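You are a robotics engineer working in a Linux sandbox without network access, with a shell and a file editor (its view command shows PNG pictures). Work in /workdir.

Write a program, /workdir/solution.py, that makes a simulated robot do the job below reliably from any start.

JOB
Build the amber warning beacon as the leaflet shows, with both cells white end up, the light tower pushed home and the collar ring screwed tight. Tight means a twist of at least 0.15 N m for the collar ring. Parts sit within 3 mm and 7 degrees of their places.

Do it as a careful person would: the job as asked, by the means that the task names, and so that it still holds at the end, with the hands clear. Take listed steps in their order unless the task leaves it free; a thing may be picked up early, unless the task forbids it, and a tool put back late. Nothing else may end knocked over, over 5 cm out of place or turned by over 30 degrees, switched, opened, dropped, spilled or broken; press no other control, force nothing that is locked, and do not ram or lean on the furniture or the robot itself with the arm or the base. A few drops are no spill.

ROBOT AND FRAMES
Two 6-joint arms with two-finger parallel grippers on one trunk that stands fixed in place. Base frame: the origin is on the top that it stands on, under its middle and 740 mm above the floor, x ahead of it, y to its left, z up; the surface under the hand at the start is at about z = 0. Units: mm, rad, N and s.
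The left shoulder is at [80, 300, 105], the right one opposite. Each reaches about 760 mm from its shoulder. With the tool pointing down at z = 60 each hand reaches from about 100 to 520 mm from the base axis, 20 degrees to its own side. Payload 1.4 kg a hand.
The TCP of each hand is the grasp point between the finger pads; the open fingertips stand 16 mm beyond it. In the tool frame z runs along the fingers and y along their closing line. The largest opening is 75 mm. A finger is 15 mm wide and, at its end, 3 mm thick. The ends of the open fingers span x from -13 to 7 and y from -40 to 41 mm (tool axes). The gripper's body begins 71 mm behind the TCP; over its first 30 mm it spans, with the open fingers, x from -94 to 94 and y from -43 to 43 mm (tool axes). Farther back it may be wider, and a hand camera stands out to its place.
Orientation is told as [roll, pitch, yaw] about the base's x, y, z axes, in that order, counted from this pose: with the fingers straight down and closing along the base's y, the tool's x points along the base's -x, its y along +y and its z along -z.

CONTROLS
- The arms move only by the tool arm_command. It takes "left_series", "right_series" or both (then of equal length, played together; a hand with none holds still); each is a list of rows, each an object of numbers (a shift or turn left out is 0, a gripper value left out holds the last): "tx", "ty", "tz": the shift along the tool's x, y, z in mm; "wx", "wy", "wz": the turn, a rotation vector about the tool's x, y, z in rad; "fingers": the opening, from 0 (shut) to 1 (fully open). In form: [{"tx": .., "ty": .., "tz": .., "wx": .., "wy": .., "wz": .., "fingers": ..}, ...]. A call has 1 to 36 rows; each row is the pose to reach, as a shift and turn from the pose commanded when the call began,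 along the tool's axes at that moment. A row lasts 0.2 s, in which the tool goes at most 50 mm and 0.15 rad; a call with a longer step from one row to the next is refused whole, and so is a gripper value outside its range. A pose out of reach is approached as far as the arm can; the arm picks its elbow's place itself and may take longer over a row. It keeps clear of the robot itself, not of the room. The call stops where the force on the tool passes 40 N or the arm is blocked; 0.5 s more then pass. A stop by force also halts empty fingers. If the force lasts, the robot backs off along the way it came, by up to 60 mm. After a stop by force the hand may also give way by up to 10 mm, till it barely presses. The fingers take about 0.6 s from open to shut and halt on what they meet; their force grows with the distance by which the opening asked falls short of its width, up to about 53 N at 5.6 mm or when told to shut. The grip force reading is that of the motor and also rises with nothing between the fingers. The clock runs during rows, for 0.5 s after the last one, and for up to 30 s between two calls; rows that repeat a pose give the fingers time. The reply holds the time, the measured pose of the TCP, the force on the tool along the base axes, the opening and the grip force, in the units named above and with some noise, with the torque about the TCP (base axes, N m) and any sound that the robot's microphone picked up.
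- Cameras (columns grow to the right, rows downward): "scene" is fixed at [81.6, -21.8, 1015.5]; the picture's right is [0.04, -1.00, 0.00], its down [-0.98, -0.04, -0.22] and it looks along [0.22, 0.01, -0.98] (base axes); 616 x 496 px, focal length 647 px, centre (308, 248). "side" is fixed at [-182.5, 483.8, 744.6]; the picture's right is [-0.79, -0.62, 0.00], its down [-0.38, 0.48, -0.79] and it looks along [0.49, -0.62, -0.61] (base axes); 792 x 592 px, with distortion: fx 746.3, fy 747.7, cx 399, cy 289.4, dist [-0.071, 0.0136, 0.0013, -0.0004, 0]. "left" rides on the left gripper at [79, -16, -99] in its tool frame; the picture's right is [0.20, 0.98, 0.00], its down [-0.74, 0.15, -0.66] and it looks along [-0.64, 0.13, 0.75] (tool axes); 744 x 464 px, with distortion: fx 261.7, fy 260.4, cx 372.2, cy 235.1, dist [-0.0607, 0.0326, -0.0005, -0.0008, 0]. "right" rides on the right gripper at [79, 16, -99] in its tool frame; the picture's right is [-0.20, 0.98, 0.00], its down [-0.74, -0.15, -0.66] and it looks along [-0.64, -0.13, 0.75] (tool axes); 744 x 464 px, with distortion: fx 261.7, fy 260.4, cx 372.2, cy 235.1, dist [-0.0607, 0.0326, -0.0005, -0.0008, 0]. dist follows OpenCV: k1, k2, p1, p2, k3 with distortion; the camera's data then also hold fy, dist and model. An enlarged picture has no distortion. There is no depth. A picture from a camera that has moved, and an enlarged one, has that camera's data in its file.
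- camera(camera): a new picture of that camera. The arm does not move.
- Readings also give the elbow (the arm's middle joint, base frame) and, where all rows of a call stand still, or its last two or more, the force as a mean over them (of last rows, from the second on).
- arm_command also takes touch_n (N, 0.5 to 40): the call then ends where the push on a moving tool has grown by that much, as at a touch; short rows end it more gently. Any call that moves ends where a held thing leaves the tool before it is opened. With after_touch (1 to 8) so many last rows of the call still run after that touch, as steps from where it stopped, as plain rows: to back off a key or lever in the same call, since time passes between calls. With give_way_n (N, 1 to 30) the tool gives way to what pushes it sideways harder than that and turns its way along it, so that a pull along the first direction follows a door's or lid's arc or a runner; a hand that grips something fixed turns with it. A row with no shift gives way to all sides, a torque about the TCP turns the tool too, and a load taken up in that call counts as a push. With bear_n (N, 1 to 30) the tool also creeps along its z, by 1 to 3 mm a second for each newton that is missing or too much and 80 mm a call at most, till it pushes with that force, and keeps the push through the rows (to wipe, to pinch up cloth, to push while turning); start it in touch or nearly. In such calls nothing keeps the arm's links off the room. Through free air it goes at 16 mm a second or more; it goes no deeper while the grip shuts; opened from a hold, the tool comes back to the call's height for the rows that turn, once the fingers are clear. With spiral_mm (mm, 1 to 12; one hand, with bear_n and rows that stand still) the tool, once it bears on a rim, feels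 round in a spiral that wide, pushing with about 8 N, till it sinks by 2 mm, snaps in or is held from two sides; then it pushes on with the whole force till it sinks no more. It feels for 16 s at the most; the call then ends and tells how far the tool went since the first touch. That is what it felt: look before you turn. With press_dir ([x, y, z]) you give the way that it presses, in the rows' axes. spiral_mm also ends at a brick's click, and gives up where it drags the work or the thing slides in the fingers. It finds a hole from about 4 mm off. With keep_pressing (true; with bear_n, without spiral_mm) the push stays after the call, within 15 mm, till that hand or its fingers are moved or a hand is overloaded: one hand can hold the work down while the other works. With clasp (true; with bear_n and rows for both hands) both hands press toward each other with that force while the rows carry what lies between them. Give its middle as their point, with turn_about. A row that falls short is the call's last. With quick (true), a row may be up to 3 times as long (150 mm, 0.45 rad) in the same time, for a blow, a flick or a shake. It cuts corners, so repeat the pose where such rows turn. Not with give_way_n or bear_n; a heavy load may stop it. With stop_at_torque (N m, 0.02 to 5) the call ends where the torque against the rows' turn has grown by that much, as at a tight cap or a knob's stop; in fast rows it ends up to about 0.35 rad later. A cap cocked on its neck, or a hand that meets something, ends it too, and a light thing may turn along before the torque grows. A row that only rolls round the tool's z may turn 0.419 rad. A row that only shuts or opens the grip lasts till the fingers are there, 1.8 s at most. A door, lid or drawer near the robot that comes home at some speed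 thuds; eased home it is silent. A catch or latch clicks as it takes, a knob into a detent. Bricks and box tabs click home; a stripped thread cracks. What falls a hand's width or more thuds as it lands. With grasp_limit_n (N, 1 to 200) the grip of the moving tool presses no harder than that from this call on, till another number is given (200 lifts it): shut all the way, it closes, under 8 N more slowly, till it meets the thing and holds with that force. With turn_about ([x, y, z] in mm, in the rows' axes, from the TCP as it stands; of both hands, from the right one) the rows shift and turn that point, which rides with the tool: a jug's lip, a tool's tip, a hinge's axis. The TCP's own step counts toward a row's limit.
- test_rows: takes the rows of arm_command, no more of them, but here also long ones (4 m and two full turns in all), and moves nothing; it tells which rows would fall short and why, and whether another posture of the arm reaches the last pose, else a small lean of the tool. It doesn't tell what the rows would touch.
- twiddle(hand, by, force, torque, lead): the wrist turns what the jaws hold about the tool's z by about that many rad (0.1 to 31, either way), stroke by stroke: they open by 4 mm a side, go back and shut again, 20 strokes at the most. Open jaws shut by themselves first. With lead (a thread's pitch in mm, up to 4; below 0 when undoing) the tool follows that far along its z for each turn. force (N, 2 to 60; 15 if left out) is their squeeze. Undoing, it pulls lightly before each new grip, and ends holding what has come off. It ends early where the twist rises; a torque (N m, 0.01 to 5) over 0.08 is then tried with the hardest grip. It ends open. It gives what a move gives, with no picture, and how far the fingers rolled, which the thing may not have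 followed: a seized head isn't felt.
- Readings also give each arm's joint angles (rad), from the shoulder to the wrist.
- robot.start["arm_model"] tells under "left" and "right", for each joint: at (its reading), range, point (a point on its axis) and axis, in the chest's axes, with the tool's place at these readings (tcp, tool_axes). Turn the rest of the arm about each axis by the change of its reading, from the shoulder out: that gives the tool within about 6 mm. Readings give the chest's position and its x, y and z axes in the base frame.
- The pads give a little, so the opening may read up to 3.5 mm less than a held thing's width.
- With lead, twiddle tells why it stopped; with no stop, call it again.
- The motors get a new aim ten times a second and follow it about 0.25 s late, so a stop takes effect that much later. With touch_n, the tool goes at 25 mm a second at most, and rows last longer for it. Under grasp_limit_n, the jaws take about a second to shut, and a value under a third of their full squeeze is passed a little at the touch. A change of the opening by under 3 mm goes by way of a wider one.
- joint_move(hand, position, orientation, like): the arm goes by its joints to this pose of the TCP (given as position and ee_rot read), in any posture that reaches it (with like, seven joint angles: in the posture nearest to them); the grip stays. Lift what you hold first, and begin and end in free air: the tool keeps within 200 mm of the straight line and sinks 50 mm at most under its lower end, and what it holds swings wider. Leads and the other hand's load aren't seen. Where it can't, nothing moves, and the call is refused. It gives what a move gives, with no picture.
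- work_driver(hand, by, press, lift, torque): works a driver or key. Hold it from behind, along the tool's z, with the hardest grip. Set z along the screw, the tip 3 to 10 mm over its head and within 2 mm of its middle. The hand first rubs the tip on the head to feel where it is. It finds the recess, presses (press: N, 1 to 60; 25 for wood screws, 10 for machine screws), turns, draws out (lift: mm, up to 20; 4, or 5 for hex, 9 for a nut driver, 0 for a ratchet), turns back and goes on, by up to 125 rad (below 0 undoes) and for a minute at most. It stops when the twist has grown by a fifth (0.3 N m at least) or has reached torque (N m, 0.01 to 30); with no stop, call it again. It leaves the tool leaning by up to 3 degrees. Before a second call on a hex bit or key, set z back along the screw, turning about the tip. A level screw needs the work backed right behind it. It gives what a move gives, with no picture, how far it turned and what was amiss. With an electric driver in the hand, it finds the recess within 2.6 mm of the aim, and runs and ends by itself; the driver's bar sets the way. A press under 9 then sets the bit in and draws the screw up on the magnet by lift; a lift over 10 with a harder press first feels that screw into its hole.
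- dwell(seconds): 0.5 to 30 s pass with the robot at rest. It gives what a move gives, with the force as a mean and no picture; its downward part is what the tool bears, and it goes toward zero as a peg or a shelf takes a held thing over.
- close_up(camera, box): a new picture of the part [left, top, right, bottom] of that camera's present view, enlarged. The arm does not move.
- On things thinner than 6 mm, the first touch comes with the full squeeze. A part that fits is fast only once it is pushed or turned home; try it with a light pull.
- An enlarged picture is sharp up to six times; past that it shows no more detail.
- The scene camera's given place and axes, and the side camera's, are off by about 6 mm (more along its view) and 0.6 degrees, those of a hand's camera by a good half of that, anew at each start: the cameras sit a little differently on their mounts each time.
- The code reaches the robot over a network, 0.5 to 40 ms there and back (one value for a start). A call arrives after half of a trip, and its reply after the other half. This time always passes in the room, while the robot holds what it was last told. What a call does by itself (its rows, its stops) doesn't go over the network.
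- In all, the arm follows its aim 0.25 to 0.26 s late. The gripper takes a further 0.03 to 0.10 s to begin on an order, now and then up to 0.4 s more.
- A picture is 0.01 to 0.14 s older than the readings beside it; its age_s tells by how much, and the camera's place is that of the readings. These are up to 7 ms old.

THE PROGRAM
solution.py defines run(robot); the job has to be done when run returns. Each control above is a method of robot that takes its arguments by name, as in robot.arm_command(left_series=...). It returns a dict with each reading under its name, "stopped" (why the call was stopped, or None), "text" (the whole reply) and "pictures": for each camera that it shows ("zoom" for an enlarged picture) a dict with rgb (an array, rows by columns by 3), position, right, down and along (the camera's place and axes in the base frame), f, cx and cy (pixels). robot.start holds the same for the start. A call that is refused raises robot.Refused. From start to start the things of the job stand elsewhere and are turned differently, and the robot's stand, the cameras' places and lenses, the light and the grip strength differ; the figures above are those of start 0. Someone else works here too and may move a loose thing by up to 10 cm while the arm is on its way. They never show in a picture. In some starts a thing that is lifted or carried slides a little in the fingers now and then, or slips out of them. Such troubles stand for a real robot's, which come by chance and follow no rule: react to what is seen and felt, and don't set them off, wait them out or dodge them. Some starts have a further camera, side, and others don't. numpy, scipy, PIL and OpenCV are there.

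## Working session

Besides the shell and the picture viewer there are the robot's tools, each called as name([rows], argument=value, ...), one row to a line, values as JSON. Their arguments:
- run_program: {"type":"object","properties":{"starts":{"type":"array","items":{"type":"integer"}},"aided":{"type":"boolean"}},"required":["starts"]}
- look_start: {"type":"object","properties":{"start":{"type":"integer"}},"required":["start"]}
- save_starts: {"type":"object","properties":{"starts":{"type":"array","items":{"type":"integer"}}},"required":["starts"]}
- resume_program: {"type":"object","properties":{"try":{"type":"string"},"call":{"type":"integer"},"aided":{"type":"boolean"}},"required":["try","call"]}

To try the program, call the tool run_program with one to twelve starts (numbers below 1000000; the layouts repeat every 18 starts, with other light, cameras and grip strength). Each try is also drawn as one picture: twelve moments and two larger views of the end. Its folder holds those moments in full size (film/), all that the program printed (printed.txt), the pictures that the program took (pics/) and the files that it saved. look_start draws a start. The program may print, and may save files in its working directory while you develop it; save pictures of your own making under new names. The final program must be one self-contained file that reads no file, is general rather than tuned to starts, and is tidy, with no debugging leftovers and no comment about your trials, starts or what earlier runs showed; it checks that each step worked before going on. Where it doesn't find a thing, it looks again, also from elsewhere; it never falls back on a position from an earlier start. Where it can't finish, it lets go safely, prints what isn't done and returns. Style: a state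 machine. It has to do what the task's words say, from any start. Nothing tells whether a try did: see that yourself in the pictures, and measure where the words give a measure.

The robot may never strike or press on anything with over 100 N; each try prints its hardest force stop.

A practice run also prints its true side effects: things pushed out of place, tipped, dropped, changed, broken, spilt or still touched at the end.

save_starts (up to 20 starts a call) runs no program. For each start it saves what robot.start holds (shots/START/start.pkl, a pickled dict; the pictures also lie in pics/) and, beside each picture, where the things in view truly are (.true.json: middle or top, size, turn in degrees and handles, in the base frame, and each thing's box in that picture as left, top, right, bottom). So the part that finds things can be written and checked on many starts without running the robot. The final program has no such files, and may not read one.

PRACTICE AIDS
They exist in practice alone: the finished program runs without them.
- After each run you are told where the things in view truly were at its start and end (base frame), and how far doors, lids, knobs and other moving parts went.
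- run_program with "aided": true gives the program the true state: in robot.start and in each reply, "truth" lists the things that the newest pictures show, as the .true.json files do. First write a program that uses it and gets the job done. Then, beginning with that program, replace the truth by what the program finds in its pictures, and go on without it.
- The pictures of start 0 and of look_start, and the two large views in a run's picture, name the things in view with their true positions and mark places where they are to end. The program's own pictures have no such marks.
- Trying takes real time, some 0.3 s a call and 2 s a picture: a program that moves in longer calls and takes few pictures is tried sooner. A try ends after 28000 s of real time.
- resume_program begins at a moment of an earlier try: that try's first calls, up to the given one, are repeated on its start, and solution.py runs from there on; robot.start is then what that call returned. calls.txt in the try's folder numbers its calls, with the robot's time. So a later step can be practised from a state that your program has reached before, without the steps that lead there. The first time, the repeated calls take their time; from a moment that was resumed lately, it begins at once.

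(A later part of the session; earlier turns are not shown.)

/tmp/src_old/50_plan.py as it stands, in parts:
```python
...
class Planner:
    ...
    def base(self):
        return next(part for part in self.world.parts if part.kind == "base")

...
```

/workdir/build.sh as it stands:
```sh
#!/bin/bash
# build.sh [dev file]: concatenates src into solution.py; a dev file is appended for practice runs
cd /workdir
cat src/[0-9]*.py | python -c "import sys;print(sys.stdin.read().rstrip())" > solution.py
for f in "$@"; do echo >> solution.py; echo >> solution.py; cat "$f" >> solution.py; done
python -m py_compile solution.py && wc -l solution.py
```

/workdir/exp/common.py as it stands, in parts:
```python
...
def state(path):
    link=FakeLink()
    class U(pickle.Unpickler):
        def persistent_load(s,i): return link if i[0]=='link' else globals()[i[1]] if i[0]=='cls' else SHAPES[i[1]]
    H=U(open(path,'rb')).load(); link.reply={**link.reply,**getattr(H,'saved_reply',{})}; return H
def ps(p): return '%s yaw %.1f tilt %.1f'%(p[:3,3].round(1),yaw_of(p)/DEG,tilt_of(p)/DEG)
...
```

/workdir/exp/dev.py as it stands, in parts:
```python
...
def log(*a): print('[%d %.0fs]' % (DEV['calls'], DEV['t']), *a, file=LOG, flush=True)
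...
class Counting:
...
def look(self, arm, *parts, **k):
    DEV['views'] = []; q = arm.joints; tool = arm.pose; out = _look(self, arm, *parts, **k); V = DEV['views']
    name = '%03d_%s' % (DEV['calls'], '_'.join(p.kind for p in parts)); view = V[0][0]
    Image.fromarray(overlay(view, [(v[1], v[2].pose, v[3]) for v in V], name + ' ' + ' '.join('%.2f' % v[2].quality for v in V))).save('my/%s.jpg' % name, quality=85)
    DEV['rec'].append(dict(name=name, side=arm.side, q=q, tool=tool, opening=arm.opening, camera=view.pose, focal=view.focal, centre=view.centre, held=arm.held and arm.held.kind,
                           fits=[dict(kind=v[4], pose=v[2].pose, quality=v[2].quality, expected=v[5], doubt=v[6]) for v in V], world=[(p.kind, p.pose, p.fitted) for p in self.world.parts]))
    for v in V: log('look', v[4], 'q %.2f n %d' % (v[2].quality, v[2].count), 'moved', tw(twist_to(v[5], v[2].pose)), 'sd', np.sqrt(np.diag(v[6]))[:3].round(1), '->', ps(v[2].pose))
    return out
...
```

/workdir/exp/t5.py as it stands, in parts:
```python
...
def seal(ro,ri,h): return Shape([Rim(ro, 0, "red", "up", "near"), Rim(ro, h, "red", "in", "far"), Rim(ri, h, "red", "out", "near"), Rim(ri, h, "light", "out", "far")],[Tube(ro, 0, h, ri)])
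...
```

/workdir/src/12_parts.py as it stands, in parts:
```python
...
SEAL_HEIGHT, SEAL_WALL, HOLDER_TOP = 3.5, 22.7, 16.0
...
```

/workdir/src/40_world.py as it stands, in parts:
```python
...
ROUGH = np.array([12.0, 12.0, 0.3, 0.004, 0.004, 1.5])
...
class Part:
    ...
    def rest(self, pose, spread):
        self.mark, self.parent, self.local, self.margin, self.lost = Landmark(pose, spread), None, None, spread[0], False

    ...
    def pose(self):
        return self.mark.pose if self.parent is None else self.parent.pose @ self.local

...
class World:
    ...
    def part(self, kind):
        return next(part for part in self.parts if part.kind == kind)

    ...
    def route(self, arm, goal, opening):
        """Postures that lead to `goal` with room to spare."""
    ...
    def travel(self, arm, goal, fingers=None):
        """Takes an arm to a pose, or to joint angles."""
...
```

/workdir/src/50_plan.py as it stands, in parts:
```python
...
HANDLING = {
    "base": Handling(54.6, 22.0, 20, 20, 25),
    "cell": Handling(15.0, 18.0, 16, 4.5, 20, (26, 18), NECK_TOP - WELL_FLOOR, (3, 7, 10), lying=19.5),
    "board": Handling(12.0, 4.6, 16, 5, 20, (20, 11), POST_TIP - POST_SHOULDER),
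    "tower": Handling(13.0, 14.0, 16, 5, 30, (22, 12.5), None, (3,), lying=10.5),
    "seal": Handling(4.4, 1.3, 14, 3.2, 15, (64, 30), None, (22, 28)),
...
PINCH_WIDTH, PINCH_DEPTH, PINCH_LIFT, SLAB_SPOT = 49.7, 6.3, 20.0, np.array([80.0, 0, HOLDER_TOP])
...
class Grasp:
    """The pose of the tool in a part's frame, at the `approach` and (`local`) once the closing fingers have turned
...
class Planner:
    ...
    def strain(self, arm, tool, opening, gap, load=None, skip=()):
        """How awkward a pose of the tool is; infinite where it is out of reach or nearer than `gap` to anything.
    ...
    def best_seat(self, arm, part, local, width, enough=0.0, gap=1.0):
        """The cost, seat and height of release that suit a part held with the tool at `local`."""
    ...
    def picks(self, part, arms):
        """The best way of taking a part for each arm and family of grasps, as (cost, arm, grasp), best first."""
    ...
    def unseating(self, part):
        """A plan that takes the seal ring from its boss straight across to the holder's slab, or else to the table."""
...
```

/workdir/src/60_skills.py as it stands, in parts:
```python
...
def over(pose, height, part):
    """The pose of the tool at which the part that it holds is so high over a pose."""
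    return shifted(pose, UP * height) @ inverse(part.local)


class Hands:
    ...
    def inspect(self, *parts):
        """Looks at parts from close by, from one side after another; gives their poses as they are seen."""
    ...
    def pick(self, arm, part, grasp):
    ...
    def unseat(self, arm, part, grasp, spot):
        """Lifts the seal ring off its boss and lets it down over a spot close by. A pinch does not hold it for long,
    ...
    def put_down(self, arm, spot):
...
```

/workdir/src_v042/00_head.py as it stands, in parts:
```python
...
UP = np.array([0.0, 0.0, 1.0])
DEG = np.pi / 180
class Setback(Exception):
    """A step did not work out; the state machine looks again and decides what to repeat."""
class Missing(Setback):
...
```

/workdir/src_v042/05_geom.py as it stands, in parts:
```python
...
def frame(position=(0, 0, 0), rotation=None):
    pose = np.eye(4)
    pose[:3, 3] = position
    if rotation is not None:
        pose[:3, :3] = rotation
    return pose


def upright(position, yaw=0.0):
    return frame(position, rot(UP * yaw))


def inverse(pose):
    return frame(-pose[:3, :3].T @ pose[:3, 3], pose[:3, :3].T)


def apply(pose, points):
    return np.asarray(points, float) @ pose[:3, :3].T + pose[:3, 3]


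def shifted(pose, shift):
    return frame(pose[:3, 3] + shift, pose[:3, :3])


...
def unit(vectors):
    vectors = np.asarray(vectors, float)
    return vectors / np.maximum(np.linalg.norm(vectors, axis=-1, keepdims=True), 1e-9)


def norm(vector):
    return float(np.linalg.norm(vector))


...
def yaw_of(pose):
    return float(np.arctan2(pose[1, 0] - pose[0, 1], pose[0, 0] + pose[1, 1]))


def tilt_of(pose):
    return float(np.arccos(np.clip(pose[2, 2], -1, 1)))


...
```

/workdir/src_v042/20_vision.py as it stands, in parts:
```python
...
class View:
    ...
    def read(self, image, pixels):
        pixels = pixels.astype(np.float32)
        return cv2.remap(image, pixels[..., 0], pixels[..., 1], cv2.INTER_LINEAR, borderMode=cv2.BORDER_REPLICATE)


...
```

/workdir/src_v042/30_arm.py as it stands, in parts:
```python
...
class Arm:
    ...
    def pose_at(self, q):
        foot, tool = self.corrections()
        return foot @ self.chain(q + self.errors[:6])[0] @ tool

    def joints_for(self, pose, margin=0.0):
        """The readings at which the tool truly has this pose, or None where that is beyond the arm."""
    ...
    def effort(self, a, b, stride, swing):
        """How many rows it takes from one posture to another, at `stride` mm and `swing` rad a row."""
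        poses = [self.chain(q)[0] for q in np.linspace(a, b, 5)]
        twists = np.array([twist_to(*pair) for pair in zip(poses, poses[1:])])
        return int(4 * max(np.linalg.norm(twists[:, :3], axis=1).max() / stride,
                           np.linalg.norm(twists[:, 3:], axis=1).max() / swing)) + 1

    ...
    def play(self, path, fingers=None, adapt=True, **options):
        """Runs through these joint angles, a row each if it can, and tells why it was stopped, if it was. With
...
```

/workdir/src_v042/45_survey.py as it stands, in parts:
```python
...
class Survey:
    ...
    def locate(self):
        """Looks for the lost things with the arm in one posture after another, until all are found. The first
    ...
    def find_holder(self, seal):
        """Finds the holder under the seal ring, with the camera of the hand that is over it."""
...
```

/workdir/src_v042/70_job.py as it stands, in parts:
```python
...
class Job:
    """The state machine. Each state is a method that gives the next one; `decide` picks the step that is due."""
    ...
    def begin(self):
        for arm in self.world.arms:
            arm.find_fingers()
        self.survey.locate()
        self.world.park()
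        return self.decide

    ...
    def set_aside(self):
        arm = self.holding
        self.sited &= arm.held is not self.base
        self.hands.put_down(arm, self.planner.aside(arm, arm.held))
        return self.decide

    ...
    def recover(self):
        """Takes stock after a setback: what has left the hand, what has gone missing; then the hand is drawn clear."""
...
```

```bash
cd /workdir && cat src/45_survey.py; cat src/35_calib.py
```

```text
# ---------------------------------------------------------------- finding things on the table

TILE_SCALE, TILE_BORDER, PATCH = 1.8, 45.0, 48.0
SURE, LIKELY = 0.33, 0.14
LOOKOUTS = ((50, 260), (0, 170), (95, 190), (-35, 190))
# Large things are sought first, so that less of the table is left to search for the small ones.
SEARCH_ORDER = {"seal": 25, "base": 30, "collar": 29, "lens": 25, "board": 18, "cell": 9, "tower": 11}
POLE = np.array([(-0.12 * z, 0, z, 50 if z < 120 else 30) for z in range(0, 500, 25)])
WORK_AREA = (GRID[..., 0] > 0) & (GRID[..., 0] < 580) & (GRID[..., 1] < 400)


def surfaces(view):
    """Marks the pixels that show the green mat, and those that show something pale. The brightest things in a
    fixed camera's view are white, which tells its colour cast."""
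    logs = np.log(cv2.GaussianBlur(view.rgb, (0, 0), 0.7) + 4)
    darkest = logs.min(-1)
    logs -= np.median(logs[darkest >= np.percentile(darkest, 96)], 0)
    green, blue, light = logs @ [-0.75, 1, -0.25], logs @ [0, -1, 1], logs.mean(-1)
    likely = (green >= np.percentile(green, 88)) & (light >= np.percentile(light, 15))
    green, light = green / np.median(green[likely]), light - np.median(light[likely])
    mat = (green > 0.5) & (light > -0.8) & (blue < 0.15)
    return mat, ~mat & (light > -0.5) & (green > -0.3) & (np.ptp(logs, axis=-1) < 0.25)


def shadow_of(view, spheres):
    """Marks the pixels that these spheres cover."""
    image = np.zeros(view.size[::-1], np.uint8)
    for centre, radius in zip(spheres[:, :3], spheres[:, 3]):
        if apply(inverse(view.pose), centre)[2] > 2 * radius:
            cv2.circle(image, view.project(centre).astype(int).tolist(), int(radius * view.scale(centre)) + 1, 1, -1)
    return image > 0


def on_grid(view, mask):
    """A mask of pixels as it falls on the table's grid."""
    pixels = view.project(GRID)
    return (view.read(mask.astype(np.float32), pixels) > 0.5) & view.holds(pixels, 1)


def block(*sides):
    return np.ones([int(side / CELL) | 1 for side in sides], bool)


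def covered_by(view, part, spare):
    """Marks the cells that a part covers in a view, with `spare` mm around them."""
    image = np.zeros(view.size[::-1], np.uint8)
    points = np.vstack([part.points, part.points * [1, 1, 0]])
    cv2.fillConvexPoly(image, cv2.convexHull(view.project(points).astype(np.int32)), 1)
    return ndimage.binary_dilation(on_grid(view, image), block(2 * spare, 2 * spare))


def patches(marked):
    """The middles of the squares of the work area in which cells are marked."""
    marked = ndimage.binary_fill_holes(ndimage.binary_opening(marked, np.ones((2, 2)))) & WORK_AREA
    squares = np.unique(np.floor(GRID[marked] / PATCH), axis=0)
    return (squares + [0.5, 0.5, 0]) * PATCH


def tiles(view, places):
    """Boxes in a view whose enlarged pictures show all of these places, each with the places that it serves."""
    pixels, scales = view.project(places + 15 * UP), np.array([view.scale(place) for place in places])
    waiting = view.holds(pixels) & (scales > TILE_SCALE / 6)
    while waiting.any():
        scale = np.median(scales[waiting])
        size, border = view.size * np.clip(scale / TILE_SCALE, 1 / 5.9, 1), TILE_BORDER * scale
        corners = np.array(list(itertools.product(*pixels[waiting].T))) - border
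        offsets = pixels - corners[:, None]
        served = ((offsets > border - 1) & (offsets < np.maximum(size - border, border + 1))).all(-1) & waiting
        served = served[served.sum(1).argmax()]
        corner = np.clip((pixels[served].min(0) + pixels[served].max(0) - size) / 2, 0, view.size - size)
        yield [*corner, *(corner + size)], places[served]
        waiting &= ~served


def posed(shape, posture, place, yaw):
    """The pose of a thing that rests in a posture with its middle over a place."""
    return upright(place, yaw) @ shifted(posture, -middle_of(shape, posture))


def detect(view, shape, posture, places, radius, step=30 * DEG):
    """The best fits of a thing in one posture within `radius` of these places, as (merit, pose)."""
    period = 2 * np.pi if tilt_of(posture) > 1 else shape.period
    yaws, spread, found = np.arange(0, max(period, step / 2), step), ROUGH * [0.3, 0.3, 3, 1, 1, 0.2], []
    for place in places:
        tries = [peak for yaw in yaws for peak in search(view, shape, posed(shape, posture, place, yaw), radius, 2.0)]
        found += sorted(tries, key=first, reverse=True)[:3]
    for score, pose in sorted(found, key=first, reverse=True)[:10]:
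        if score > 0.25:
            result = fit(view, shape, fit(view, shape, pose, spread, 2.5).pose, spread, 1.2)
            yield result.quality * search(view, shape, result.pose, 0, 1.1)[0][0], levelled(pose, result.pose)


def levelled(resting, seen):
    """A resting pose, shifted and turned on the level to where a thing was seen."""
    return nudged(resting, twist_to(resting, seen) * [1, 1, 0, 0, 0, 1])


class Chart:
    """What the fixed cameras have shown of each cell of the table: bare mat, something pale, or anything else."""

    def __init__(self, arms):
        self.arms = arms
        self.bare, self.pale, self.seen, self.explained = np.zeros((4, *GRID.shape[:2]), bool)

    def enter(self, view):
        """Enters a camera's whole view; gives the cells that the robot does not hide in it, and the bare ones."""
        feet = [[*arm.foot[:2], z, 50] for arm in self.arms for z in (30, 70, 110)]
        robot = np.vstack([POLE, feet, *(arm.outline(arm.joints) + [0, 0, 0, 16] for arm in self.arms)])
        clear = on_grid(view, ~shadow_of(view, robot))
        for arm in self.arms:
            clear &= FOOT_PLATE.distance(GRID - arm.foot * [1, 1, 0]) > 16
        bare, pale = (on_grid(view, mask) & clear for mask in surfaces(view))
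        self.bare, self.pale, self.seen = self.bare | bare, self.pale | pale, self.seen | clear
        return clear, bare

    def beyond(self):
        """Marks the cells behind the line along which the mat ends in pale paper or wall."""
        x, y = GRID[:, 0, 0], GRID[0, :, 1]
        bare = ndimage.binary_opening(self.bare, block(8, 8))

        def share(mask, start, length):
            return np.mean([np.roll(mask, -k, 0) for k in range(int(start / CELL), int((start + length) / CELL))], 0)

        ends = (share(bare, -12, 12) > 0.6) & (share(bare, 0, 90) == 0) & (share(self.pale, 0, 20) > 0.3)
        ends &= ((x > 300) & (x < x[-1] - 90))[:, None]
        known = ends.any(0) | bare[x > x[-1] - 110].any(0)
        known &= ndimage.uniform_filter1d(known.astype(float), 15) > 0.4
        if not known.any():
            return GRID[..., 0] > np.max(x[bare.any(1)], initial=400)
        limits = np.where(ends.any(0), x[ends.argmax(0)], x[-1] - 90)[known]
        limits = ndimage.median_filter(limits, 41, mode="nearest")
        sides = np.clip(np.searchsorted(y[known], y) + [[-1], [0]], 0, len(limits) - 1)
        return GRID[..., 0] >= ndimage.minimum_filter1d(limits[sides].min(0), 7)

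    def wall(self):
        """How far to the right the mat is seen to reach."""
        bare = ndimage.binary_opening(self.bare & (GRID[..., 0] < 480), block(20, 20))
        return np.percentile(GRID[0, bare.argmax(1)[bare.any(1)], 1], 25) if bare.any() else -440.0

    def clutter(self):
        """Marks the cells that are covered by something other than the things of the job."""
        return ndimage.binary_opening(self.seen & ~self.bare & ~self.explained & self.table(), block(12, 12))

    def table(self):
        return ~self.beyond() & (GRID[..., 1] > self.wall() + 20) & (GRID[..., 0] > 0)


class Survey:
    """Finds things anywhere on the table, and charts what else is there."""

    def __init__(self, link, world):
        self.link, self.world, self.chart = link, world, Chart(world.arms)
        self.cameras = [camera for camera in ("scene", "side") if camera in link.reply["pictures"]]
        self.refuted, self.finds, self.views = [], [], []

    def locate(self):
        """Looks for the lost things with the arm in one posture after another, until all are found. The first
        round uses the camera overhead, the second one the others."""
        arm, self.finds, self.views = self.world.arms[0], [], []
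        open_cells = WORK_AREA.copy()
        for number, lookout in enumerate([None, *LOOKOUTS, *LOOKOUTS]):
            if lookout and not self.go(arm, arm.lookout(*lookout)):
                continue
            late = number > len(LOOKOUTS)
            for camera in self.cameras:
                wide = View(self.link.camera(camera))
                clear, bare = self.chart.enter(wide)
                self.views.append(wide)
                if camera == "scene":
                    open_cells &= ~bare
                if (camera == "scene") != late:
                    self.scan(camera, wide, clear & ~bare, thorough=late)
            if late:
                self.scan(arm.side, View(self.link.camera(arm.side), arm.camera), open_cells, thorough=True)
            self.fence()
            if number and not self.lost():
                return
        self.assign(LIKELY)
        self.fence()

    def lost(self):
        return [part for part in self.world.parts if part.lost and part is not self.world.holder]

    def known(self):
        return [part for part in self.world.parts if not part.lost and not carried_by(part, self.lost())]

    def go(self, arm, q):
        load = arm.held and (arm.held.shape, arm.held.local)
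        if self.world.room(arm, q, arm.opening, load) < 10:
            return False
        self.world.travel(arm, q)
        return True

    def scan(self, camera, wide, marked, thorough):
        """Searches the marked cells in enlarged pictures of one camera."""
        marked = marked & self.chart.table()

        def unexplained():
            known = [part for part in self.known() if not thorough and part is not self.world.holder]
            return patches(marked & ~np.any([covered_by(wide, part, 6) for part in known] or [False], 0))

        if not self.lost():
            return
        zooms = [(View(self.link.close_up(camera, box), wide.pose), places) for box, places in tiles(wide, unexplained())]
        for kind in SEARCH_ORDER:
            for posture in POSTURES[kind][:None if thorough else 2]:
                if any(part.kind == kind for part in self.lost()):
                    left, shape = unexplained().tolist(), self.world.figure(self.world.part(kind))
                    for view, places in zooms:
                        places = [place for place in places if place.tolist() in left]
                        self.finds += [(merit, kind, pose, view)
                                       for merit, pose in detect(view, shape, posture, places, 0.72 * PATCH)]
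                    self.assign(SURE)

    def assign(self, least):
        """Takes the best finds for the lost things, unless something else is known to be there."""
        for merit, kind, pose, view in sorted(self.finds, key=first, reverse=True):
            part, place = next((part for part in self.lost() if part.kind == kind), None), middle_of(SHAPES[kind], pose)
            taken = [(other.middle, max(SEARCH_ORDER[kind], SEARCH_ORDER[other.kind]) + 14 * (other.kind == kind))
                     for other in self.world.parts if other.mark and not other.lost and other is not self.world.holder]
            taken += [(spot, 20) for refuted_kind, spot in self.refuted if refuted_kind == kind]
            if part and merit >= least and all(norm(place - spot) > gap for spot, gap in taken):
                part.rest(pose, ROUGH)

    def find_holder(self, seal):
        """Finds the holder under the seal ring, with the camera of the hand that is over it."""
        arm, holder = min(self.world.arms, key=lambda arm: norm(arm.pose[:3, 3] - seal.middle)), self.world.holder
        view = View(self.link.camera(arm.side), arm.camera, [arm.fingers, (seal.shape, seal.pose)])
        merit, pose = max(detect(view, holder.shape, frame(), [seal.middle], 6, 3 * DEG), key=first, default=(0, None))
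        if merit > SURE:
            holder.rest(pose, ROUGH * [1, 1, 1, 1, 1, 0.04])
            self.fence()

    def fence(self):
        """Tells the world what to keep away from: the leaflets, the wall, and other things on the table."""
        for view, part in itertools.product(self.views, self.known()):
            self.chart.explained |= covered_by(view, part, 14)
        self.world.obstacles = [Obstacle([Relief(self.chart.beyond(), 270, 22 * DEG)], margin=8),
                                Obstacle([Box((-900, -2000, 0), (1500, self.chart.wall(), 1500))], margin=15),
                                Obstacle([Relief(self.chart.clutter(), 75 if self.lost() else 50)], margin=4)]
# ---------------------------------------------------------------- calibration

POSE_NOISE = np.r_[[0.7] * 3, [0.25 * DEG] * 3]
UNKNOWN = np.r_[[40.0] * 3, [0.5] * 3]


def fit_noise(result, eye):
    """The covariance of a fitted pose. Its distance from the eye hangs on the exact size of its outline."""
    depth = np.r_[0.004 * (result.pose[:3, 3] - eye), 0, 0, 0]
    return 4 * np.linalg.inv(result.information + np.diag(UNKNOWN ** -2.0)) + np.outer(depth, depth)


class Landmark:
    """A thing for as long as it stays put: its best pose, and the first guess with its deviations."""

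    def __init__(self, pose, spread):
        self.pose, self.guess, self.spread = pose, pose, np.asarray(spread, float)


class Calibration:
    """Finds the errors of both arms and the poses of landmarks from all that the hand cameras have seen."""

    def __init__(self, arms):
        self.arms, self.sightings, self.landmarks = arms, [], []
        self.covariance = None
        self.solve()

    def add(self, arm, landmark, result):
        if landmark not in self.landmarks:
            self.landmarks.append(landmark)
        pose = arm.pose
        lever = np.eye(6)
        lever[:3, 3:] = -cross_matrix(result.pose[:3, 3] - pose[:3, 3])
        noise = fit_noise(result, arm.camera[:3, 3]) + (lever * POSE_NOISE ** 2) @ lever.T
        self.sightings.append((arm, arm.joints, inverse(arm.camera) @ result.pose, np.linalg.inv(noise), landmark))
        self.solve()

    def columns(self, item):
        if item in self.arms:
            return 18 * self.arms.index(item) + np.arange(18)
        return 18 * len(self.arms) + 6 * self.landmarks.index(item) + np.arange(6)

    def solve(self):
        for turn in range(4 if len(self.sightings) < 12 else 2):
            size = 18 * len(self.arms) + 6 * len(self.landmarks)
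            normal, gradient = np.zeros((size, size)), np.zeros(size)

            def weigh(columns, jacobian, residual, weight):
                normal[np.ix_(columns, columns)] += jacobian.T @ weight @ jacobian
                gradient[columns] += jacobian.T @ weight @ residual

            for arm in self.arms:
                weigh(self.columns(arm), np.eye(18), arm.errors, np.diag(ARM_ERRORS ** -2.0))
                tip = arm.pose_at(arm.home)[:3, 3]
                weigh(self.columns(arm), arm.error_jacobian(arm.home, tip)[:3], tip - arm.chain(arm.home)[0][:3, 3],
                      np.eye(3) / 7.0 ** 2)
            for mark in self.landmarks:
                weigh(self.columns(mark), np.eye(6), twist_to(mark.guess, mark.pose), np.diag(mark.spread ** -2.0))
            for index, (arm, q, seen, weight, mark) in enumerate(self.sightings):
                pose = arm.pose_at(q) @ arm.mount @ seen
                residual = twist_to(mark.pose, pose)
                fresh = turn == 0 and index == len(self.sightings) - 1
                trust = 1.0 if fresh else 1 / (1 + residual @ weight @ residual / 16)
                weigh(np.r_[self.columns(arm), self.columns(mark)],
                      np.hstack([arm.error_jacobian(q, pose[:3, 3]), -np.eye(6)]), residual, trust * weight)
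            self.covariance = np.linalg.inv(normal)
            step = -self.covariance @ gradient
            for arm in self.arms:
                arm.errors = arm.errors + step[self.columns(arm)]
            for mark in self.landmarks:
                mark.pose = nudged(mark.pose, step[self.columns(mark)])

    def doubt(self, arm, landmark):
        """The covariance of a landmark's pose as this arm's camera will see it now."""
        jacobian, columns = arm.error_jacobian(arm.joints, landmark.pose[:3, 3]), self.columns(arm)
        own = np.diag(4 * POSE_NOISE ** 2)
        if landmark in self.landmarks:
            jacobian, columns = np.hstack([jacobian, -np.eye(6)]), np.r_[columns, self.columns(landmark)]
        else:
            own = own + np.diag(landmark.spread ** 2)
        return jacobian @ self.covariance[np.ix_(columns, columns)] @ jacobian.T + own
```

```bash
cd /workdir && cat > exp/a26.py <<'E'
exec(open('/workdir/exp/common.py').read())
for run,k in (('043_start165',241),('043_start161',228),('043_start169',317)):
    J=state(f'/workdir/runs/{run}/state_{k}.pkl'); arm=J.world.arms[0]; part=arm.held; W=J.world
    cost,seat,rel=J.planner.best_seat(arm,part,inverse(part.local),arm.opening,gap=0.4)
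    goal=arm.joints_for(over(W.base.pose@seat,64,part)); wp=W.route(arm,goal,0)
    kept=[b for a,b in zip([arm.joints]+wp,wp) if np.abs(b-a).max()>1e-6]
    path=[arm.joints]
    for q in kept: path+=list(np.linspace(path[-1],q,arm.effort(path[-1],q,30,0.12)+1)[1:])
    path=path[1:-1]+[path[-2]*.3+path[-1]*.7,path[-1]]
    print(run,'base',ps(W.base.pose),'collar',ps(W.part('collar').pose),'lens',ps(W.part('lens').pose))
    for i,q in enumerate(path):
        p=arm.pose_at(q)@part.local; print(i+1,ps(p),'to base %.0f'%norm((p-W.base.pose)[:2,3]))
E
python exp/a26.py; grep -n "look seal\|scan" runs/043_start161/log.txt | sed -n '12,40p' | cut -c1-200; ls runs/043_start165/ runs/043_start165/film
```

```text
043_start165 base [ 295.7 -179.7    0. ] yaw 176.7 tilt 0.1 collar [381.8 -56.9  -0.1] yaw -2.9 tilt 0.0 lens [ 268.6 -258.1   -0. ] yaw -0.1 tilt 0.0
1 [245.2  58.3  50. ] yaw 0.2 tilt 2.5 to base 243
2 [251.   71.   73.9] yaw 0.2 tilt 5.3 to base 255
3 [255.6  81.2  98.1] yaw 0.2 tilt 8.1 to base 264
4 [259.   89.  122.5] yaw 0.3 tilt 10.9 to base 271
5 [272.2  67.6 123.6] yaw -2.5 tilt 10.0 to base 248
6 [283.7  45.6 124.4] yaw -5.3 tilt 9.1 to base 226
7 [293.2  23.  124.9] yaw -8.1 tilt 8.2 to base 203
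8 [300.9   0.  124.9] yaw -10.9 tilt 7.3 to base 180
9 [308.3 -31.  124.3] yaw -14.7 tilt 6.1 to base 149
10 [312.2 -62.1 122.9] yaw -18.4 tilt 4.9 to base 119
11 [312.8 -92.8 120.8] yaw -22.1 tilt 3.7 to base 89
12 [ 310.2 -122.9  118. ] yaw -25.9 tilt 2.5 to base 59
13 [ 304.4 -152.   114.4] yaw -29.6 tilt 1.3 to base 29
14 [ 298.6 -171.5  111.4] yaw -32.2 tilt 0.4 to base 9
15 [ 295.7 -179.7  110. ] yaw -33.3 tilt 0.1 to base 0
043_start161 base [197.4 -28.2   0. ] yaw 39.8 tilt 0.0 collar [ 304.7 -146.6   -0. ] yaw -0.5 tilt 0.0 lens [ 282.3 -281.5    0.1] yaw -7.5 tilt 0.0
1 [263.4  96.9  51.2] yaw 0.8 tilt 2.7 to base 141
2 [267.  106.6  75.8] yaw 0.8 tilt 5.7 to base 152
3 [269.7 114.2 100.8] yaw 0.8 tilt 8.7 to base 160
4 [271.5 119.5 125.9] yaw 0.9 tilt 11.8 to base 165
5 [272.4 122.7 150.8] yaw 0.9 tilt 14.8 to base 169
6 [260.9 101.6 151.9] yaw -0.1 tilt 12.3 to base 145
7 [248.9  78.8 151.7] yaw -1.1 tilt 9.9 to base 119
8 [236.4  54.2 150.2] yaw -2.1 tilt 7.4 to base 91
9 [223.5  28.2 147.2] yaw -3.2 tilt 4.9 to base 62
10 [214.8  10.  144.5] yaw -3.8 tilt 3.3 to base 42
11 [205.9  -8.7 141.1] yaw -4.5 tilt 1.6 to base 21
12 [197.  -27.9 137. ] yaw -5.2 tilt 0.0 to base 0
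13 [197.4 -27.8 118.1] yaw -5.2 tilt 0.0 to base 0
14 [197.4 -28.2 110. ] yaw -5.2 tilt 0.0 to base 0
043_start169 base [ 250.2 -194.6    0. ] yaw 58.2 tilt 0.1 collar [ 292.6 -280.    -0.1] yaw -0.5 tilt 0.0 lens [ 205.1 -275.9   -0. ] yaw -1.1 tilt 0.0
1 [251.2 -19.9  57.4] yaw 3.4 tilt 0.7 to base 175
2 [250.9 -19.8  84.5] yaw 3.4 tilt 0.7 to base 175
3 [248.8 -21.9 111.7] yaw 3.4 tilt 0.7 to base 173
4 [254.6 -44.5 114.9] yaw 4.6 tilt 0.6 to base 150
5 [258.7 -67.1 117.5] yaw 5.8 tilt 0.5 to base 128
6 [261.1 -89.5 119.5] yaw 7.1 tilt 0.4 to base 106
7 [ 261.9 -111.6  120.7] yaw 8.3 tilt 0.4 to base 84
8 [ 260.5 -140.5  121.4] yaw 9.9 tilt 0.3 to base 55
9 [ 256.5 -168.2  120.8] yaw 11.6 tilt 0.2 to base 27
10 [ 250.1 -194.6  119. ] yaw 13.2 tilt 0.1 to base 0
11 [ 250.2 -194.6  112.7] yaw 13.2 tilt 0.1 to base 0
12 [ 250.2 -194.6  110. ] yaw 13.2 tilt 0.1 to base 0
387:[220 301s] look seal q 0.99 n 141 moved [-0.16 -0.12  0.97] [0.  0.1 0. ] sd [1.5 1.5 1.5] -> [260.8  84.7  17.1] yaw 1.2 tilt 0.1
391:[224 304s] look seal q 1.00 n 141 moved [ 0.41 -0.83  0.44] [-0.   0.1  0. ] sd [1.5 1.5 1.4] -> [261.3  84.   16.6] yaw 0.7 tilt 0.1
395:[228 308s] look seal q 0.99 n 116 moved [-0.82  1.21  0.11] [-0.2 -0.5  0. ] sd [0.6 2.5 2.5] -> [258.8  84.9  27.2] yaw 0.7 tilt 0.5
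409:[233 315s] look seal q 0.07 n 6 moved [ 1.54 -0.72  0.22] [-0.  -0.1 -0. ] sd [1. 1. 2.] -> [200.  -29.2  46.5] yaw -5.0 tilt 0.2
410:[233 315s] look seal q 0.27 n 29 moved [ -6.03 -10.07   0.15] [-5.6 -9.2 -0.6] sd [4. 4. 4.] -> [193.9 -39.3  46.7] yaw -5.6 tilt 10.9
413:[235 319s] look seal q 0.19 n 21 moved [-6.82 -0.53  0.83] [2.1 1.2 0. ] sd [2.8 2.8 2.1] -> [190.  -28.2  46.5] yaw -4.5 tilt 2.3
414:[235 319s] look seal q 0.20 n 22 moved [-0.52 -0.16  0.29] [0.  0.6 0. ] sd [4. 4. 4.] -> [189.5 -28.4  46.8] yaw -4.5 tilt 2.7
417:[237 323s] look seal q 0.42 n 47 moved [-10.76   6.64   0.88] [-0.2 -0.5  0. ] sd [5.4 5.4 2.3] -> [186.3 -22.3  46.9] yaw 19.0 tilt 0.6
418:[237 323s] look seal q 0.41 n 46 moved [ 0.01 -0.06  0.45] [-2.7 -1.5 -0. ] sd [4. 4. 4.] -> [186.4 -22.4  47.4] yaw 18.9 tilt 3.6
423:[242 323s] scan scene cpu 2 found [] lost ['seal']
425:[249 330s] scan scene cpu 2 found [] lost ['seal']
427:[256 336s] scan scene cpu 1 found [('seal', 415, -171, 0.43)] lost []
431:[259 341s] look seal q 0.17 n 30 moved [-3.28 -4.14 -0.71] [-0.   0.1  0. ] sd [12.2 12.4  1.5] -> [ 411.9 -175.1   24.3] yaw 0.0 tilt 0.1
432:[259 341s] look seal q 0.77 n 133 moved [11.97 -1.14  0.63] [ 0.1  0.1 -0. ] sd [12.2 12.4  1.5] -> [ 427.2 -172.1    0.6] yaw -0.0 tilt 0.1
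433:[259 341s] look seal q 0.30 n 52 moved [ 2.19 -1.01 -2.92] [ 0.1  0.3 -0. ] sd [12.2 12.4  1.5] -> [ 417.4 -172.    13.1] yaw -0.0 tilt 0.3
440:[261 347s] look seal q 0.87 n 132 moved [-1.38  0.13  1.49] [-0.5 -0.1 -0. ] sd [1.7 1.7 1.5] -> [ 425.8 -172.2    1.5] yaw -0.6 tilt 0.5
443:[264 349s] look seal q 0.84 n 123 moved [-0.26 -0.51  0.8 ] [-0.5 -0.1 -0. ] sd [1.5 1.5 1.5] -> [ 426.  -172.5    0.9] yaw 2.7 tilt 0.6
448:[269 352s] look seal q 0.91 n 127 moved [-0.43 -0.64  1.13] [-0.4 -0.  -0. ] sd [1.5 1.5 1.5] -> [ 425.7 -172.6    1.3] yaw 3.2 tilt 0.4
452:[273 356s] look seal q 0.87 n 102 moved [-0.78  0.37  1.15] [-1.1 -0.3  0. ] sd [0.6 2.5 2.5] -> [ 425.6 -172.    14.6] yaw 2.8 tilt 1.5
459:[275 360s] look seal q 0.85 n 100 moved [-0.27 -0.5   0.89] [-0.5  0.4 -0. ] sd [1.2 2.3 2.5] -> [197.7 -28.  112.7] yaw 25.2 tilt 0.1
463:[277 362s] look seal q 0.82 n 96 moved [-0.23 -0.31  0.53] [-0.2 -0.1 -0. ] sd [1.2 2.3 2.5] -> [198.3 -27.6 111.6] yaw 25.5 tilt 0.5
468:[279 365s] look seal q 0.96 n 95 moved [-0.23 -0.32  0.5 ] [-0.4 -0.2  0. ] sd [1.2 2.3 2.5] -> [197.4 -29.2  79. ] yaw 25.4 tilt 0.3
472:[281 367s] look seal q 0.98 n 93 moved [-0.21 -0.31  0.54] [-0.2 -0.2 -0. ] sd [1.2 2.3 2.5] -> [197.3 -29.8  77.2] yaw 25.5 tilt 0.4
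476:[283 368s] look seal q 0.97 n 93 moved [-0.24 -0.4   0.7 ] [-0.1  0.  -0. ] sd [1.2 2.3 2.5] -> [197.8 -30.   75. ] yaw 25.4 tilt 0.4
514:[311 401s] look seal q 0.94 n 104 moved [ 0.14 -0.51  0.07] [ 0.1  0.  -0. ] sd [1. 1. 2.] -> [197.5 -28.6  46.7] yaw 25.4 tilt 0.3
runs/043_start165/:
calls.txt
film
film.png
log.txt
my
pics
printed.txt
rec.pkl
solution.py
state_100.pkl
state_102.pkl
state_118.pkl
state_136.pkl
state_138.pkl
state_154.pkl
state_166.pkl
state_168.pkl
state_184.pkl
state_204.pkl
state_206.pkl
state_228.pkl
state_241.pkl
state_250.pkl
state_296.pkl
state_344.pkl
state_392.pkl
state_43.pkl
state_439.pkl
state_488.pkl
state_67.pkl
state_80.pkl

runs/043_start165/film:
00_0s.png
01_50s.png
02_128s.png
03_188s.png
04_301s.png
05_372s.png
06_443s.png
07_495s.png
08_528s.png
09_544s.png
10_582s.png
11_616s.png
```

```bash
cd /workdir && cat > exp/e12.py <<'E'
def run(robot):
    job=Job(Counting(robot)); H=job.hands; W=job.world; arm=H.arms[0]; seal=W.part('seal'); link=H.link
    def depth():
        got,=H.look(arm,seal,astray=3)
        if got is None: raise Missing(seal)
        f=DEV['views'][-1][2]; loc=inverse(arm.pose)@f.pose
        pts=apply(loc,[[22.7*np.cos(a),22.7*np.sin(a),2] for a in np.arange(0,6.28,.02)]); p=pts[np.argmin(np.hypot(pts[:,0]-1,pts[:,1]))]
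        return '%.1f/%.0f'%(16-p[2],tilt_of(f.pose)/DEG)
    def tour(here,c):
        path=[arm.joints]
        for k in range(2):
          for p in (shifted(upright(c,0.3)@frame(-c)@here,[0,45,45]),shifted(upright(c,-0.3)@frame(-c)@here,[0,-45,45]),shifted(here,UP*60),shifted(here,UP*15)):
            q=arm.joints_for(p)
            if q is not None: path+=list(np.linspace(path[-1],q,arm.effort(path[-1],q,30,0.12)+1)[1:])
        s=arm.play(path[1:])
        if s: raise Setback(s[:40])
    def fix():
        if seal.lost: job.survey.locate()
        if seal.rough: H.inspect(seal)
    def take(tips,force,toward=None):
        HANDLING['seal'].force=force; HANDLING['seal'].tips=tips; HANDLING['seal'].spare=14 if tips>0 else 11
        if toward is None: cost,_,g=H.planner.picks(seal,[arm])[0]
        else:
            opts=[]
            for side in (-1,1):
                yaw=np.arctan2(toward[1],toward[0])-side*np.pi/2
                g=Grasp(seal,seal.pose[:3,3]+toward*SEAL_WALL+UP*tips,yaw,0,4.4,0,0)
                opts.append((H.planner.strain(arm,seal.pose@g.approach,g.opening,3,skip=[seal,W.holder]),g))
            cost,g=min(opts,key=first)
        if cost==np.inf: raise Setback('no grasp')
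        H.pick(arm,seal,g)
    try:
        job.begin(); H.inspect(seal); job.survey.find_holder(seal); H.inspect(W.holder)
        for _ in range(4):
            try:
                fix()
                if seal.on_boss: p=H.planner.unseating(seal); H.unseat(p.arm,seal,p.grasp,p.spot)
            except Setback as e: log('RES unseat',e); job.setback=e; job.recover()
        hp=W.holder.pose; out_dir=unit((hp[:3,3]-arm.foot)*[1,1,0])
        edges=[(hp[:3,0],[103,0,16]),(hp[:3,1],[85,29,16]),(-hp[:3,1],[85,-29,16])]
        toward,local=min(edges,key=lambda e:abs(e[0]@out_dir))
        for mode in MODES:
            out=[str(mode)]
            try:
                fix()
                if mode[0]<0:
                    take(1.3,15); H.put_down(arm,upright(apply(W.holder.pose,local),yaw_of(seal.pose))); out.append('at %s'%apply(inverse(W.holder.pose),seal.pose[:3,3]).round(1))
                take(*mode,toward if mode[0]<0 else None); t0=DEV['t']; out.append('w %.1f f %.0f'%(arm.opening,arm.grip_force)); out.append(depth())
                W.travel(arm,over(upright(apply(W.holder.pose,SLAB_SPOT),yaw_of(seal.pose)),15,seal)); here,c=arm.pose,seal.pose[:3,3]
                for k in range(9):
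                    tour(here,c); out.append(depth())
                out.append('HELD %.0f s'%(DEV['t']-t0))
                H.put_down(arm,upright(apply(W.holder.pose,SLAB_SPOT)+UP*max(0,1.3-mode[0]),yaw_of(seal.pose))); seal.rest(seal.pose,ROUGH)
            except Setback as e:
                out.append('SETBACK %s at %.0f'%(e,DEV['t'])); job.setback=e
                try: job.recover()
                except Setback as e: out.append('AGAIN %s'%e)
                if arm.held:
                    try: job.set_aside()
                    except Setback as e: out.append('ASIDE %s'%e); job.setback=e; job.recover()
            log('RES',' '.join(out))
    except Exception: log(traceback.format_exc()); print(traceback.format_exc()[-300:])
MODES=[(1.3,15),(-4,15),(1.3,40),(1.3,15),(-4,15),(1.3,5)]
E
./build.sh exp/dev.py exp/e12.py
```

```text
2606 solution.py
```

run_program(starts=[165,161], aided=true)

```text
start 165: the program ran to its end; ended at 492 s after 357 calls; force stops 0; side effects: none; picture: runs/044_start165/film.png
truly, at the start (base frame, mm): beacon base middle [328.0, -146.0, 37.0], turned 92.0 degrees; blue cell middle [370.0, 102.0, 14.0], turned -176.0 degrees; blue cell middle [244.0, -148.0, 14.0], turned 56.0 degrees; round flasher board middle [199.0, -70.0, 6.0], turned -158.0 degrees; seal ring middle [159.0, 39.0, 27.0], turned 87.0 degrees; amber lens middle [269.0, -263.0, 31.0], turned -176.0 degrees; light tower middle [283.0, -77.0, 7.0], turned 19.0 degrees; collar ring middle [380.0, -62.0, 10.0], turned -4.0 degrees; flasher board middle [416.0, 314.0, 21.0], turned -90.0 degrees; flasher board middle [372.0, 314.0, 21.0], turned -90.0 degrees; flasher board middle [416.0, 266.0, 21.0], turned -90.0 degrees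; flasher board middle [372.0, 266.0, 21.0], turned -90.0 degrees; parts holder middle [393.0, 290.0, 10.0], turned -90.0 degrees; red lens middle [388.0, 410.0, 22.0], turned -94.0 degrees; speaker middle [273.0, 290.0, 9.0], turned 90.0 degrees; light bar base middle [273.0, 455.0, 16.0], turned -90.0 degrees
truly, at the end (base frame, mm): beacon base middle [328.0, -146.0, 37.0], turned 92.0 degrees; blue cell middle [370.0, 102.0, 14.0], turned -176.0 degrees; blue cell middle [244.0, -148.0, 14.0], turned 56.0 degrees; round flasher board middle [199.0, -70.0, 6.0], turned -158.0 degrees; seal ring middle [239.0, 35.0, 19.0], turned 95.0 degrees; amber lens middle [269.0, -263.0, 31.0], turned -176.0 degrees; light tower middle [283.0, -77.0, 7.0], turned 19.0 degrees; collar ring middle [380.0, -62.0, 10.0], turned -4.0 degrees; parts holder middle [197.0, 37.0, 15.0], turned -93.0 degrees; light bar base middle [273.0, 455.0, 16.0], turned -90.0 degrees; speaker middle [273.0, 290.0, 9.0], turned 90.0 degrees; flasher board middle [372.0, 314.0, 21.0], turned -90.0 degrees; red lens middle [388.0, 410.0, 22.0], turned -94.0 degrees; flasher board middle [372.0, 266.0, 21.0], turned -90.0 degrees; parts holder middle [393.0, 290.0, 10.0], turned -90.0 degrees; flasher board middle [416.0, 314.0, 21.0], turned -90.0 degrees

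start 161: the program ran to its end; ended at 416 s after 314 calls; force stops 0; side effects: none; picture: runs/044_start161/film.png
truly, at the start (base frame, mm): beacon base middle [159.0, -75.0, 37.0], turned 41.0 degrees; blue cell middle [337.0, 121.0, 14.0], turned -29.0 degrees; blue cell middle [302.0, -81.0, 14.0], turned 11.0 degrees; round flasher board middle [129.0, -171.0, 6.0], turned 140.0 degrees; seal ring middle [178.0, 57.0, 27.0], turned 102.0 degrees; amber lens middle [284.0, -286.0, 31.0], turned -70.0 degrees; light tower middle [378.0, -113.0, 7.0], turned 8.0 degrees; collar ring middle [303.0, -153.0, 10.0], turned 117.0 degrees; flasher board middle [366.0, 314.0, 21.0], turned -90.0 degrees; flasher board middle [366.0, 266.0, 21.0], turned -90.0 degrees; parts holder middle [343.0, 290.0, 10.0], turned -90.0 degrees; flasher board middle [322.0, 314.0, 21.0], turned -90.0 degrees; flasher board middle [322.0, 266.0, 21.0], turned -90.0 degrees; red lens middle [338.0, 410.0, 22.0], turned -94.0 degrees; leaflet middle [547.0, -203.0, 133.0], turned -89.0 degrees; speaker middle [223.0, 290.0, 9.0], turned 90.0 degrees
truly, at the end (base frame, mm): beacon base middle [159.0, -75.0, 37.0], turned 41.0 degrees; blue cell middle [337.0, 121.0, 14.0], turned -29.0 degrees; blue cell middle [302.0, -81.0, 14.0], turned 11.0 degrees; round flasher board middle [129.0, -171.0, 6.0], turned 140.0 degrees; seal ring middle [257.0, 74.0, 19.0], turned 103.0 degrees; amber lens middle [284.0, -286.0, 31.0], turned -70.0 degrees; light tower middle [378.0, -113.0, 7.0], turned 8.0 degrees; collar ring middle [303.0, -153.0, 10.0], turned 117.0 degrees; parts holder middle [216.0, 65.0, 15.0], turned -78.0 degrees; light bar base middle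 [223.0, 455.0, 16.0], turned -90.0 degrees; speaker middle [223.0, 290.0, 9.0], turned 90.0 degrees; red lens middle [338.0, 410.0, 22.0], turned -94.0 degrees; flasher board middle [322.0, 314.0, 21.0], turned -90.0 degrees; flasher board middle [322.0, 266.0, 21.0], turned -90.0 degrees; flasher board middle [366.0, 314.0, 21.0], turned -90.0 degrees; parts holder middle [343.0, 290.0, 10.0], turned -90.0 degrees
```

```bash
cd /workdir; grep -h "RES\|Error" runs/044_start*/log.txt | cut -c1-300
```

```text
[66 99s] RES (1.3, 15) SETBACK the seal is not where it was expected at 98
[126 168s] RES (-4, 15) at [103.8  -0.3  16. ] w 4.3 f 12 -0.0/1 -0.1/1 -0.1/1 -0.1/1 -0.1/0 -0.0/1 -0.0/1 -0.0/1 -0.1/1 SETBACK stopped in row 12 (right hand): the held at 166
[172 230s] RES (1.3, 40) w 4.0 f 34 0.6/1 0.5/0 0.5/0 0.6/0 0.6/1 0.5/0 0.5/0 0.4/1 0.5/1 0.4/1 HELD 38 s
[202 280s] RES (1.3, 15) w 4.3 f 16 0.5/0 0.3/0 0.2/1 0.2/0 -0.2/4 -0.3/3 -0.3/4 SETBACK stopped in row 15 (right hand): the held at 278
[271 355s] RES (-4, 15) at [102.5  -0.6  16. ] w 4.8 f 16 5.3/4 4.9/2 1.4/3 1.4/3 1.4/3 1.4/3 1.5/3 0.6/4 0.6/4 0.6/4 HELD 31 s
[314 416s] RES (1.3, 5) w 4.1 f 20 0.7/0 0.7/0 0.7/0 0.7/0 0.7/1 0.7/0 0.7/0 0.7/1 0.7/0 0.7/0 HELD 39 s
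[128 165s] RES (1.3, 15) w 4.3 f 15 1.7/1 1.9/2 1.5/1 1.5/1 1.5/1 1.5/1 1.5/1 1.5/1 1.5/1 2.2/2 HELD 38 s
[189 240s] RES (-4, 15) at [102.5  -1.7  16. ] w 4.7 f 20 5.6/2 5.5/1 5.4/1 5.4/0 5.4/0 4.6/2 2.9/2 2.9/2 2.9/2 2.9/2 HELD 39 s
[235 303s] RES (1.3, 40) w 4.3 f 34 3.7/1 3.7/1 3.7/1 3.7/0 3.7/1 3.6/1 3.6/1 3.6/1 3.7/1 3.6/1 HELD 38 s
[249 316s] RES (1.3, 15) SETBACK the seal is not where it was expected at 315
[315 416s] RES (-4, 15) at [100.9  -1.8  16. ] w 5.0 f 14 6.7/3 6.7/1 6.8/1 3.2/3 3.2/3 2.2/2 2.3/2 2.3/2 2.4/2 2.3/2 HELD 60 s
[357 492s] RES (1.3, 5) w 4.7 f 8 0.6/1 0.2/0 0.2/1 0.2/1 0.2/1 0.2/1 0.1/1 0.1/1 0.1/1 0.1/1 HELD 56 s
```

```bash
cd /workdir && awk -F'[][ ]' '$2>=52 && $2<=66' runs/044_start165/log.txt | cut -c1-200; echo; awk -F'[][ ]' '$2>=236 && $2<=249' runs/044_start161/log.txt | cut -c1-200; echo;  awk -F'[][ ]' '$2>=288 && $2<=301' runs/043_start157/log.txt | cut -c1-200
```

```text
[52 80s]    arm r 1  F [0.6, -0.9, -0.1] T [0.02, -0.01, -0.01] w 49.0 0.1  
[53 80s]    arm r 1  F [-0.1, 0.2, -0.6] T [-0.01, 0.0, 0.0] w 49.0 0.1  
[54 81s]    arm r 1  F [0.2, 0.8, 0.5] T [0.04, 0.0, -0.03] w 49.0 0.1  
[55 82s]    arm r 2  F [0.0, -0.7, -0.8] T [0.0, -0.02, 0.04] w 53.9 0.2  
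[56 83s]    arm r 1  F [0.4, -0.1, 0.3] T [-0.04, 0.02, 0.01] w 49.0 0.1  
[57 84s]    arm r 1  F [-0.9, -0.6, -0.1] T [-0.03, -0.01, -0.02] w 49.0 0.1  
[58 85s]    arm r 1  F [1.1, 0.4, -0.4] T [0.0, 0.02, 0.04] w 49.0 0.1  
[59 86s]    arm r 2  F [0.4, -1.0, -0.3] T [0.0, 0.01, -0.03] w 53.9 0.0  
[60 87s]    arm r 1  F [-0.2, -0.1, -0.2] T [-0.01, 0.01, 0.02] w 49.0 0.1  
[61 87s]    arm r 1  F [-0.7, 0.1, -0.3] T [0.01, 0.01, 0.03] w 49.0 0.1  
[62 88s]    arm r 1  F [-0.6, 0.2, 0.2] T [0.01, -0.03, 0.02] w 49.0 0.0  
[63 89s]    arm r 2  F [-0.3, -0.6, 0.4] T [0.03, 0.0, 0.0] w 53.9 0.1  
[64 90s]    arm r 1  F [0.1, -0.1, -0.1] T [0.03, 0.01, 0.0] w 49.0 0.0  
[65 91s]    arm r 1  F [-0.8, -0.1, 0.7] T [-0.02, 0.0, -0.02] w 49.0 0.0  
[66 92s]    arm r 1  F [0.9, 0.5, -0.1] T [0.05, -0.01, 0.0] w 49.0 0.1  

[236 313s]    arm r 1  F [-0.8, -2.0, -0.7] T [-0.02, 0.0, 0.0] w 16.2 0.0  
[237 314s]    arm r 1  F [0.4, -0.2, 0.1] T [-0.01, 0.03, -0.01] w 16.2 0.1  
[238 315s]    arm r 1  F [0.0, 0.0, -0.1] T [-0.02, 0.03, -0.02] w 16.2 0.0  
[239 315s] look seal q 0.99 n 146 moved [ 0.23 -0.04  0.32] [ 0.1 -0.1  0. ] sd [1.5 1.5 1.4] -> [279.4  76.8  16.2] yaw -5.9 tilt 0.2
[240 316s]    arm r 2  F [-0.4, 0.5, -0.1] T [0.0, -0.05, -0.03] w 8.5 0.1  
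[241 317s]    arm r 1 {'grasp_limit_n': 15} F [0.5, -0.6, 0.7] T [0.0, 0.0, 0.02] w 4.8 16.3  
[242 318s]    arm r 3  F [0.9, 2.9, 1.1] T [0.01, 0.0, -0.02] w 4.8 16.5  
[243 318s] look seal q 0.99 n 129 moved [0.44 0.5  0.26] [-0.8  4.5  0. ] sd [0.7 2.5 2.5] -> [281.6  77.   38.5] yaw -6.0 tilt 4.3
[244 318s] look seal q 1.00 n 129 moved [-0.02  0.04 -0.04] [ 0.1  0.1 -0. ] sd [1.2 2.7 2.5] -> [281.6  77.   38.5] yaw -6.0 tilt 4.4
[245 321s]    arm r 4  F [0.0, 0.8, -0.1] T [0.01, 0.0, -0.01] w 4.8 16.8  
[246 324s]    arm r 12  F [-1.6, -4.2, -0.7] T [0.0, -0.01, -0.02] w 4.7 16.3  
[247 324s] look seal q 0.97 n 126 moved [ 0.03  0.08 -1.14] [ 0.4 -1.6  0. ] sd [1.3 2.7 2.5] -> [258.4  71.2  43.2] yaw -6.2 tilt 1.7
[248 327s]    arm r 12  F [-1.6, -5.0, -1.4] T [0.06, 0.0, -0.03] w 4.4 14.0  
[249 327s] look seal q 0.99 n 134 moved [ 0.23 -0.08 -4.53] [-0.1 -1.9  0. ] sd [1.3 2.7 2.5] -> [256.6  72.8  38.6] yaw -6.1 tilt 2.8

[288 410s]    arm r 15  F [2.4, 3.1, 0.9] T [0.04, 0.04, 0.02] w 18.7 0.0  
[289 410s] look seal q 0.89 n 137 moved [ 0.85 -0.57  1.83] [-0.1  0.2  0. ] sd [1.6 1.6 1.5] -> [292.   44.1  17.9] yaw 1.8 tilt 0.2
[290 412s]    arm r 1  F [-0.2, 0.1, -0.3] T [-0.02, -0.06, 0.01] w 18.7 0.1  
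[291 412s]    arm r 1  F [-1.6, -2.3, -0.8] T [0.04, -0.04, -0.01] w 18.7 0.0  
[292 413s]    arm r 1  F [-0.9, -1.0, -0.2] T [-0.01, -0.02, 0.03] w 18.7 0.1  
[293 413s] look seal q 0.88 n 134 moved [0.22 0.04 0.67] [-0.1  0.3  0. ] sd [1.5 1.5 1.5] -> [291.9  44.4  16.9] yaw 1.7 tilt 0.3
[294 415s]    arm r 3  F [0.9, -0.2, 0.2] T [0.0, -0.03, 0.0] w 18.7 0.1  
[295 415s]    arm r 1  F [-1.1, 0.5, -0.5] T [0.05, -0.02, 0.01] w 18.7 0.1  
[296 416s]    arm r 1  F [-2.3, -1.8, -0.2] T [0.03, -0.01, 0.03] w 18.7 0.0  
[297 417s]    arm r 1  F [-1.4, -1.1, -0.2] T [0.0, -0.05, -0.01] w 18.7 0.0  
[298 417s] look seal q 0.95 n 141 moved [-0.28 -0.74  0.86] [-0.3  0.3 -0. ] sd [1.5 1.5 1.4] -> [291.5  43.7  17.1] yaw 2.1 tilt 0.4
[299 418s]    arm r 2  F [0.4, -1.1, 0.0] T [0.01, 0.04, 0.01] w 9.4 0.1  
[300 419s]    arm r 1 {'grasp_limit_n': 15} F [0.4, 0.4, -1.2] T [-0.02, 0.01, -0.01] w 0.0 43.6  
[301 420s]    arm r 1 {'grasp_limit_n': 200} F [0.6, -0.1, -0.3] T [0.02, 0.03, 0.02] w 17.9 0.1  
[301 420s] !! SETBACK fetch the seal is not where it was expected | pick:1870 < g:2473 < carry_out:2291 < fetch:2280
[301 420s] == RECOVER seal
```

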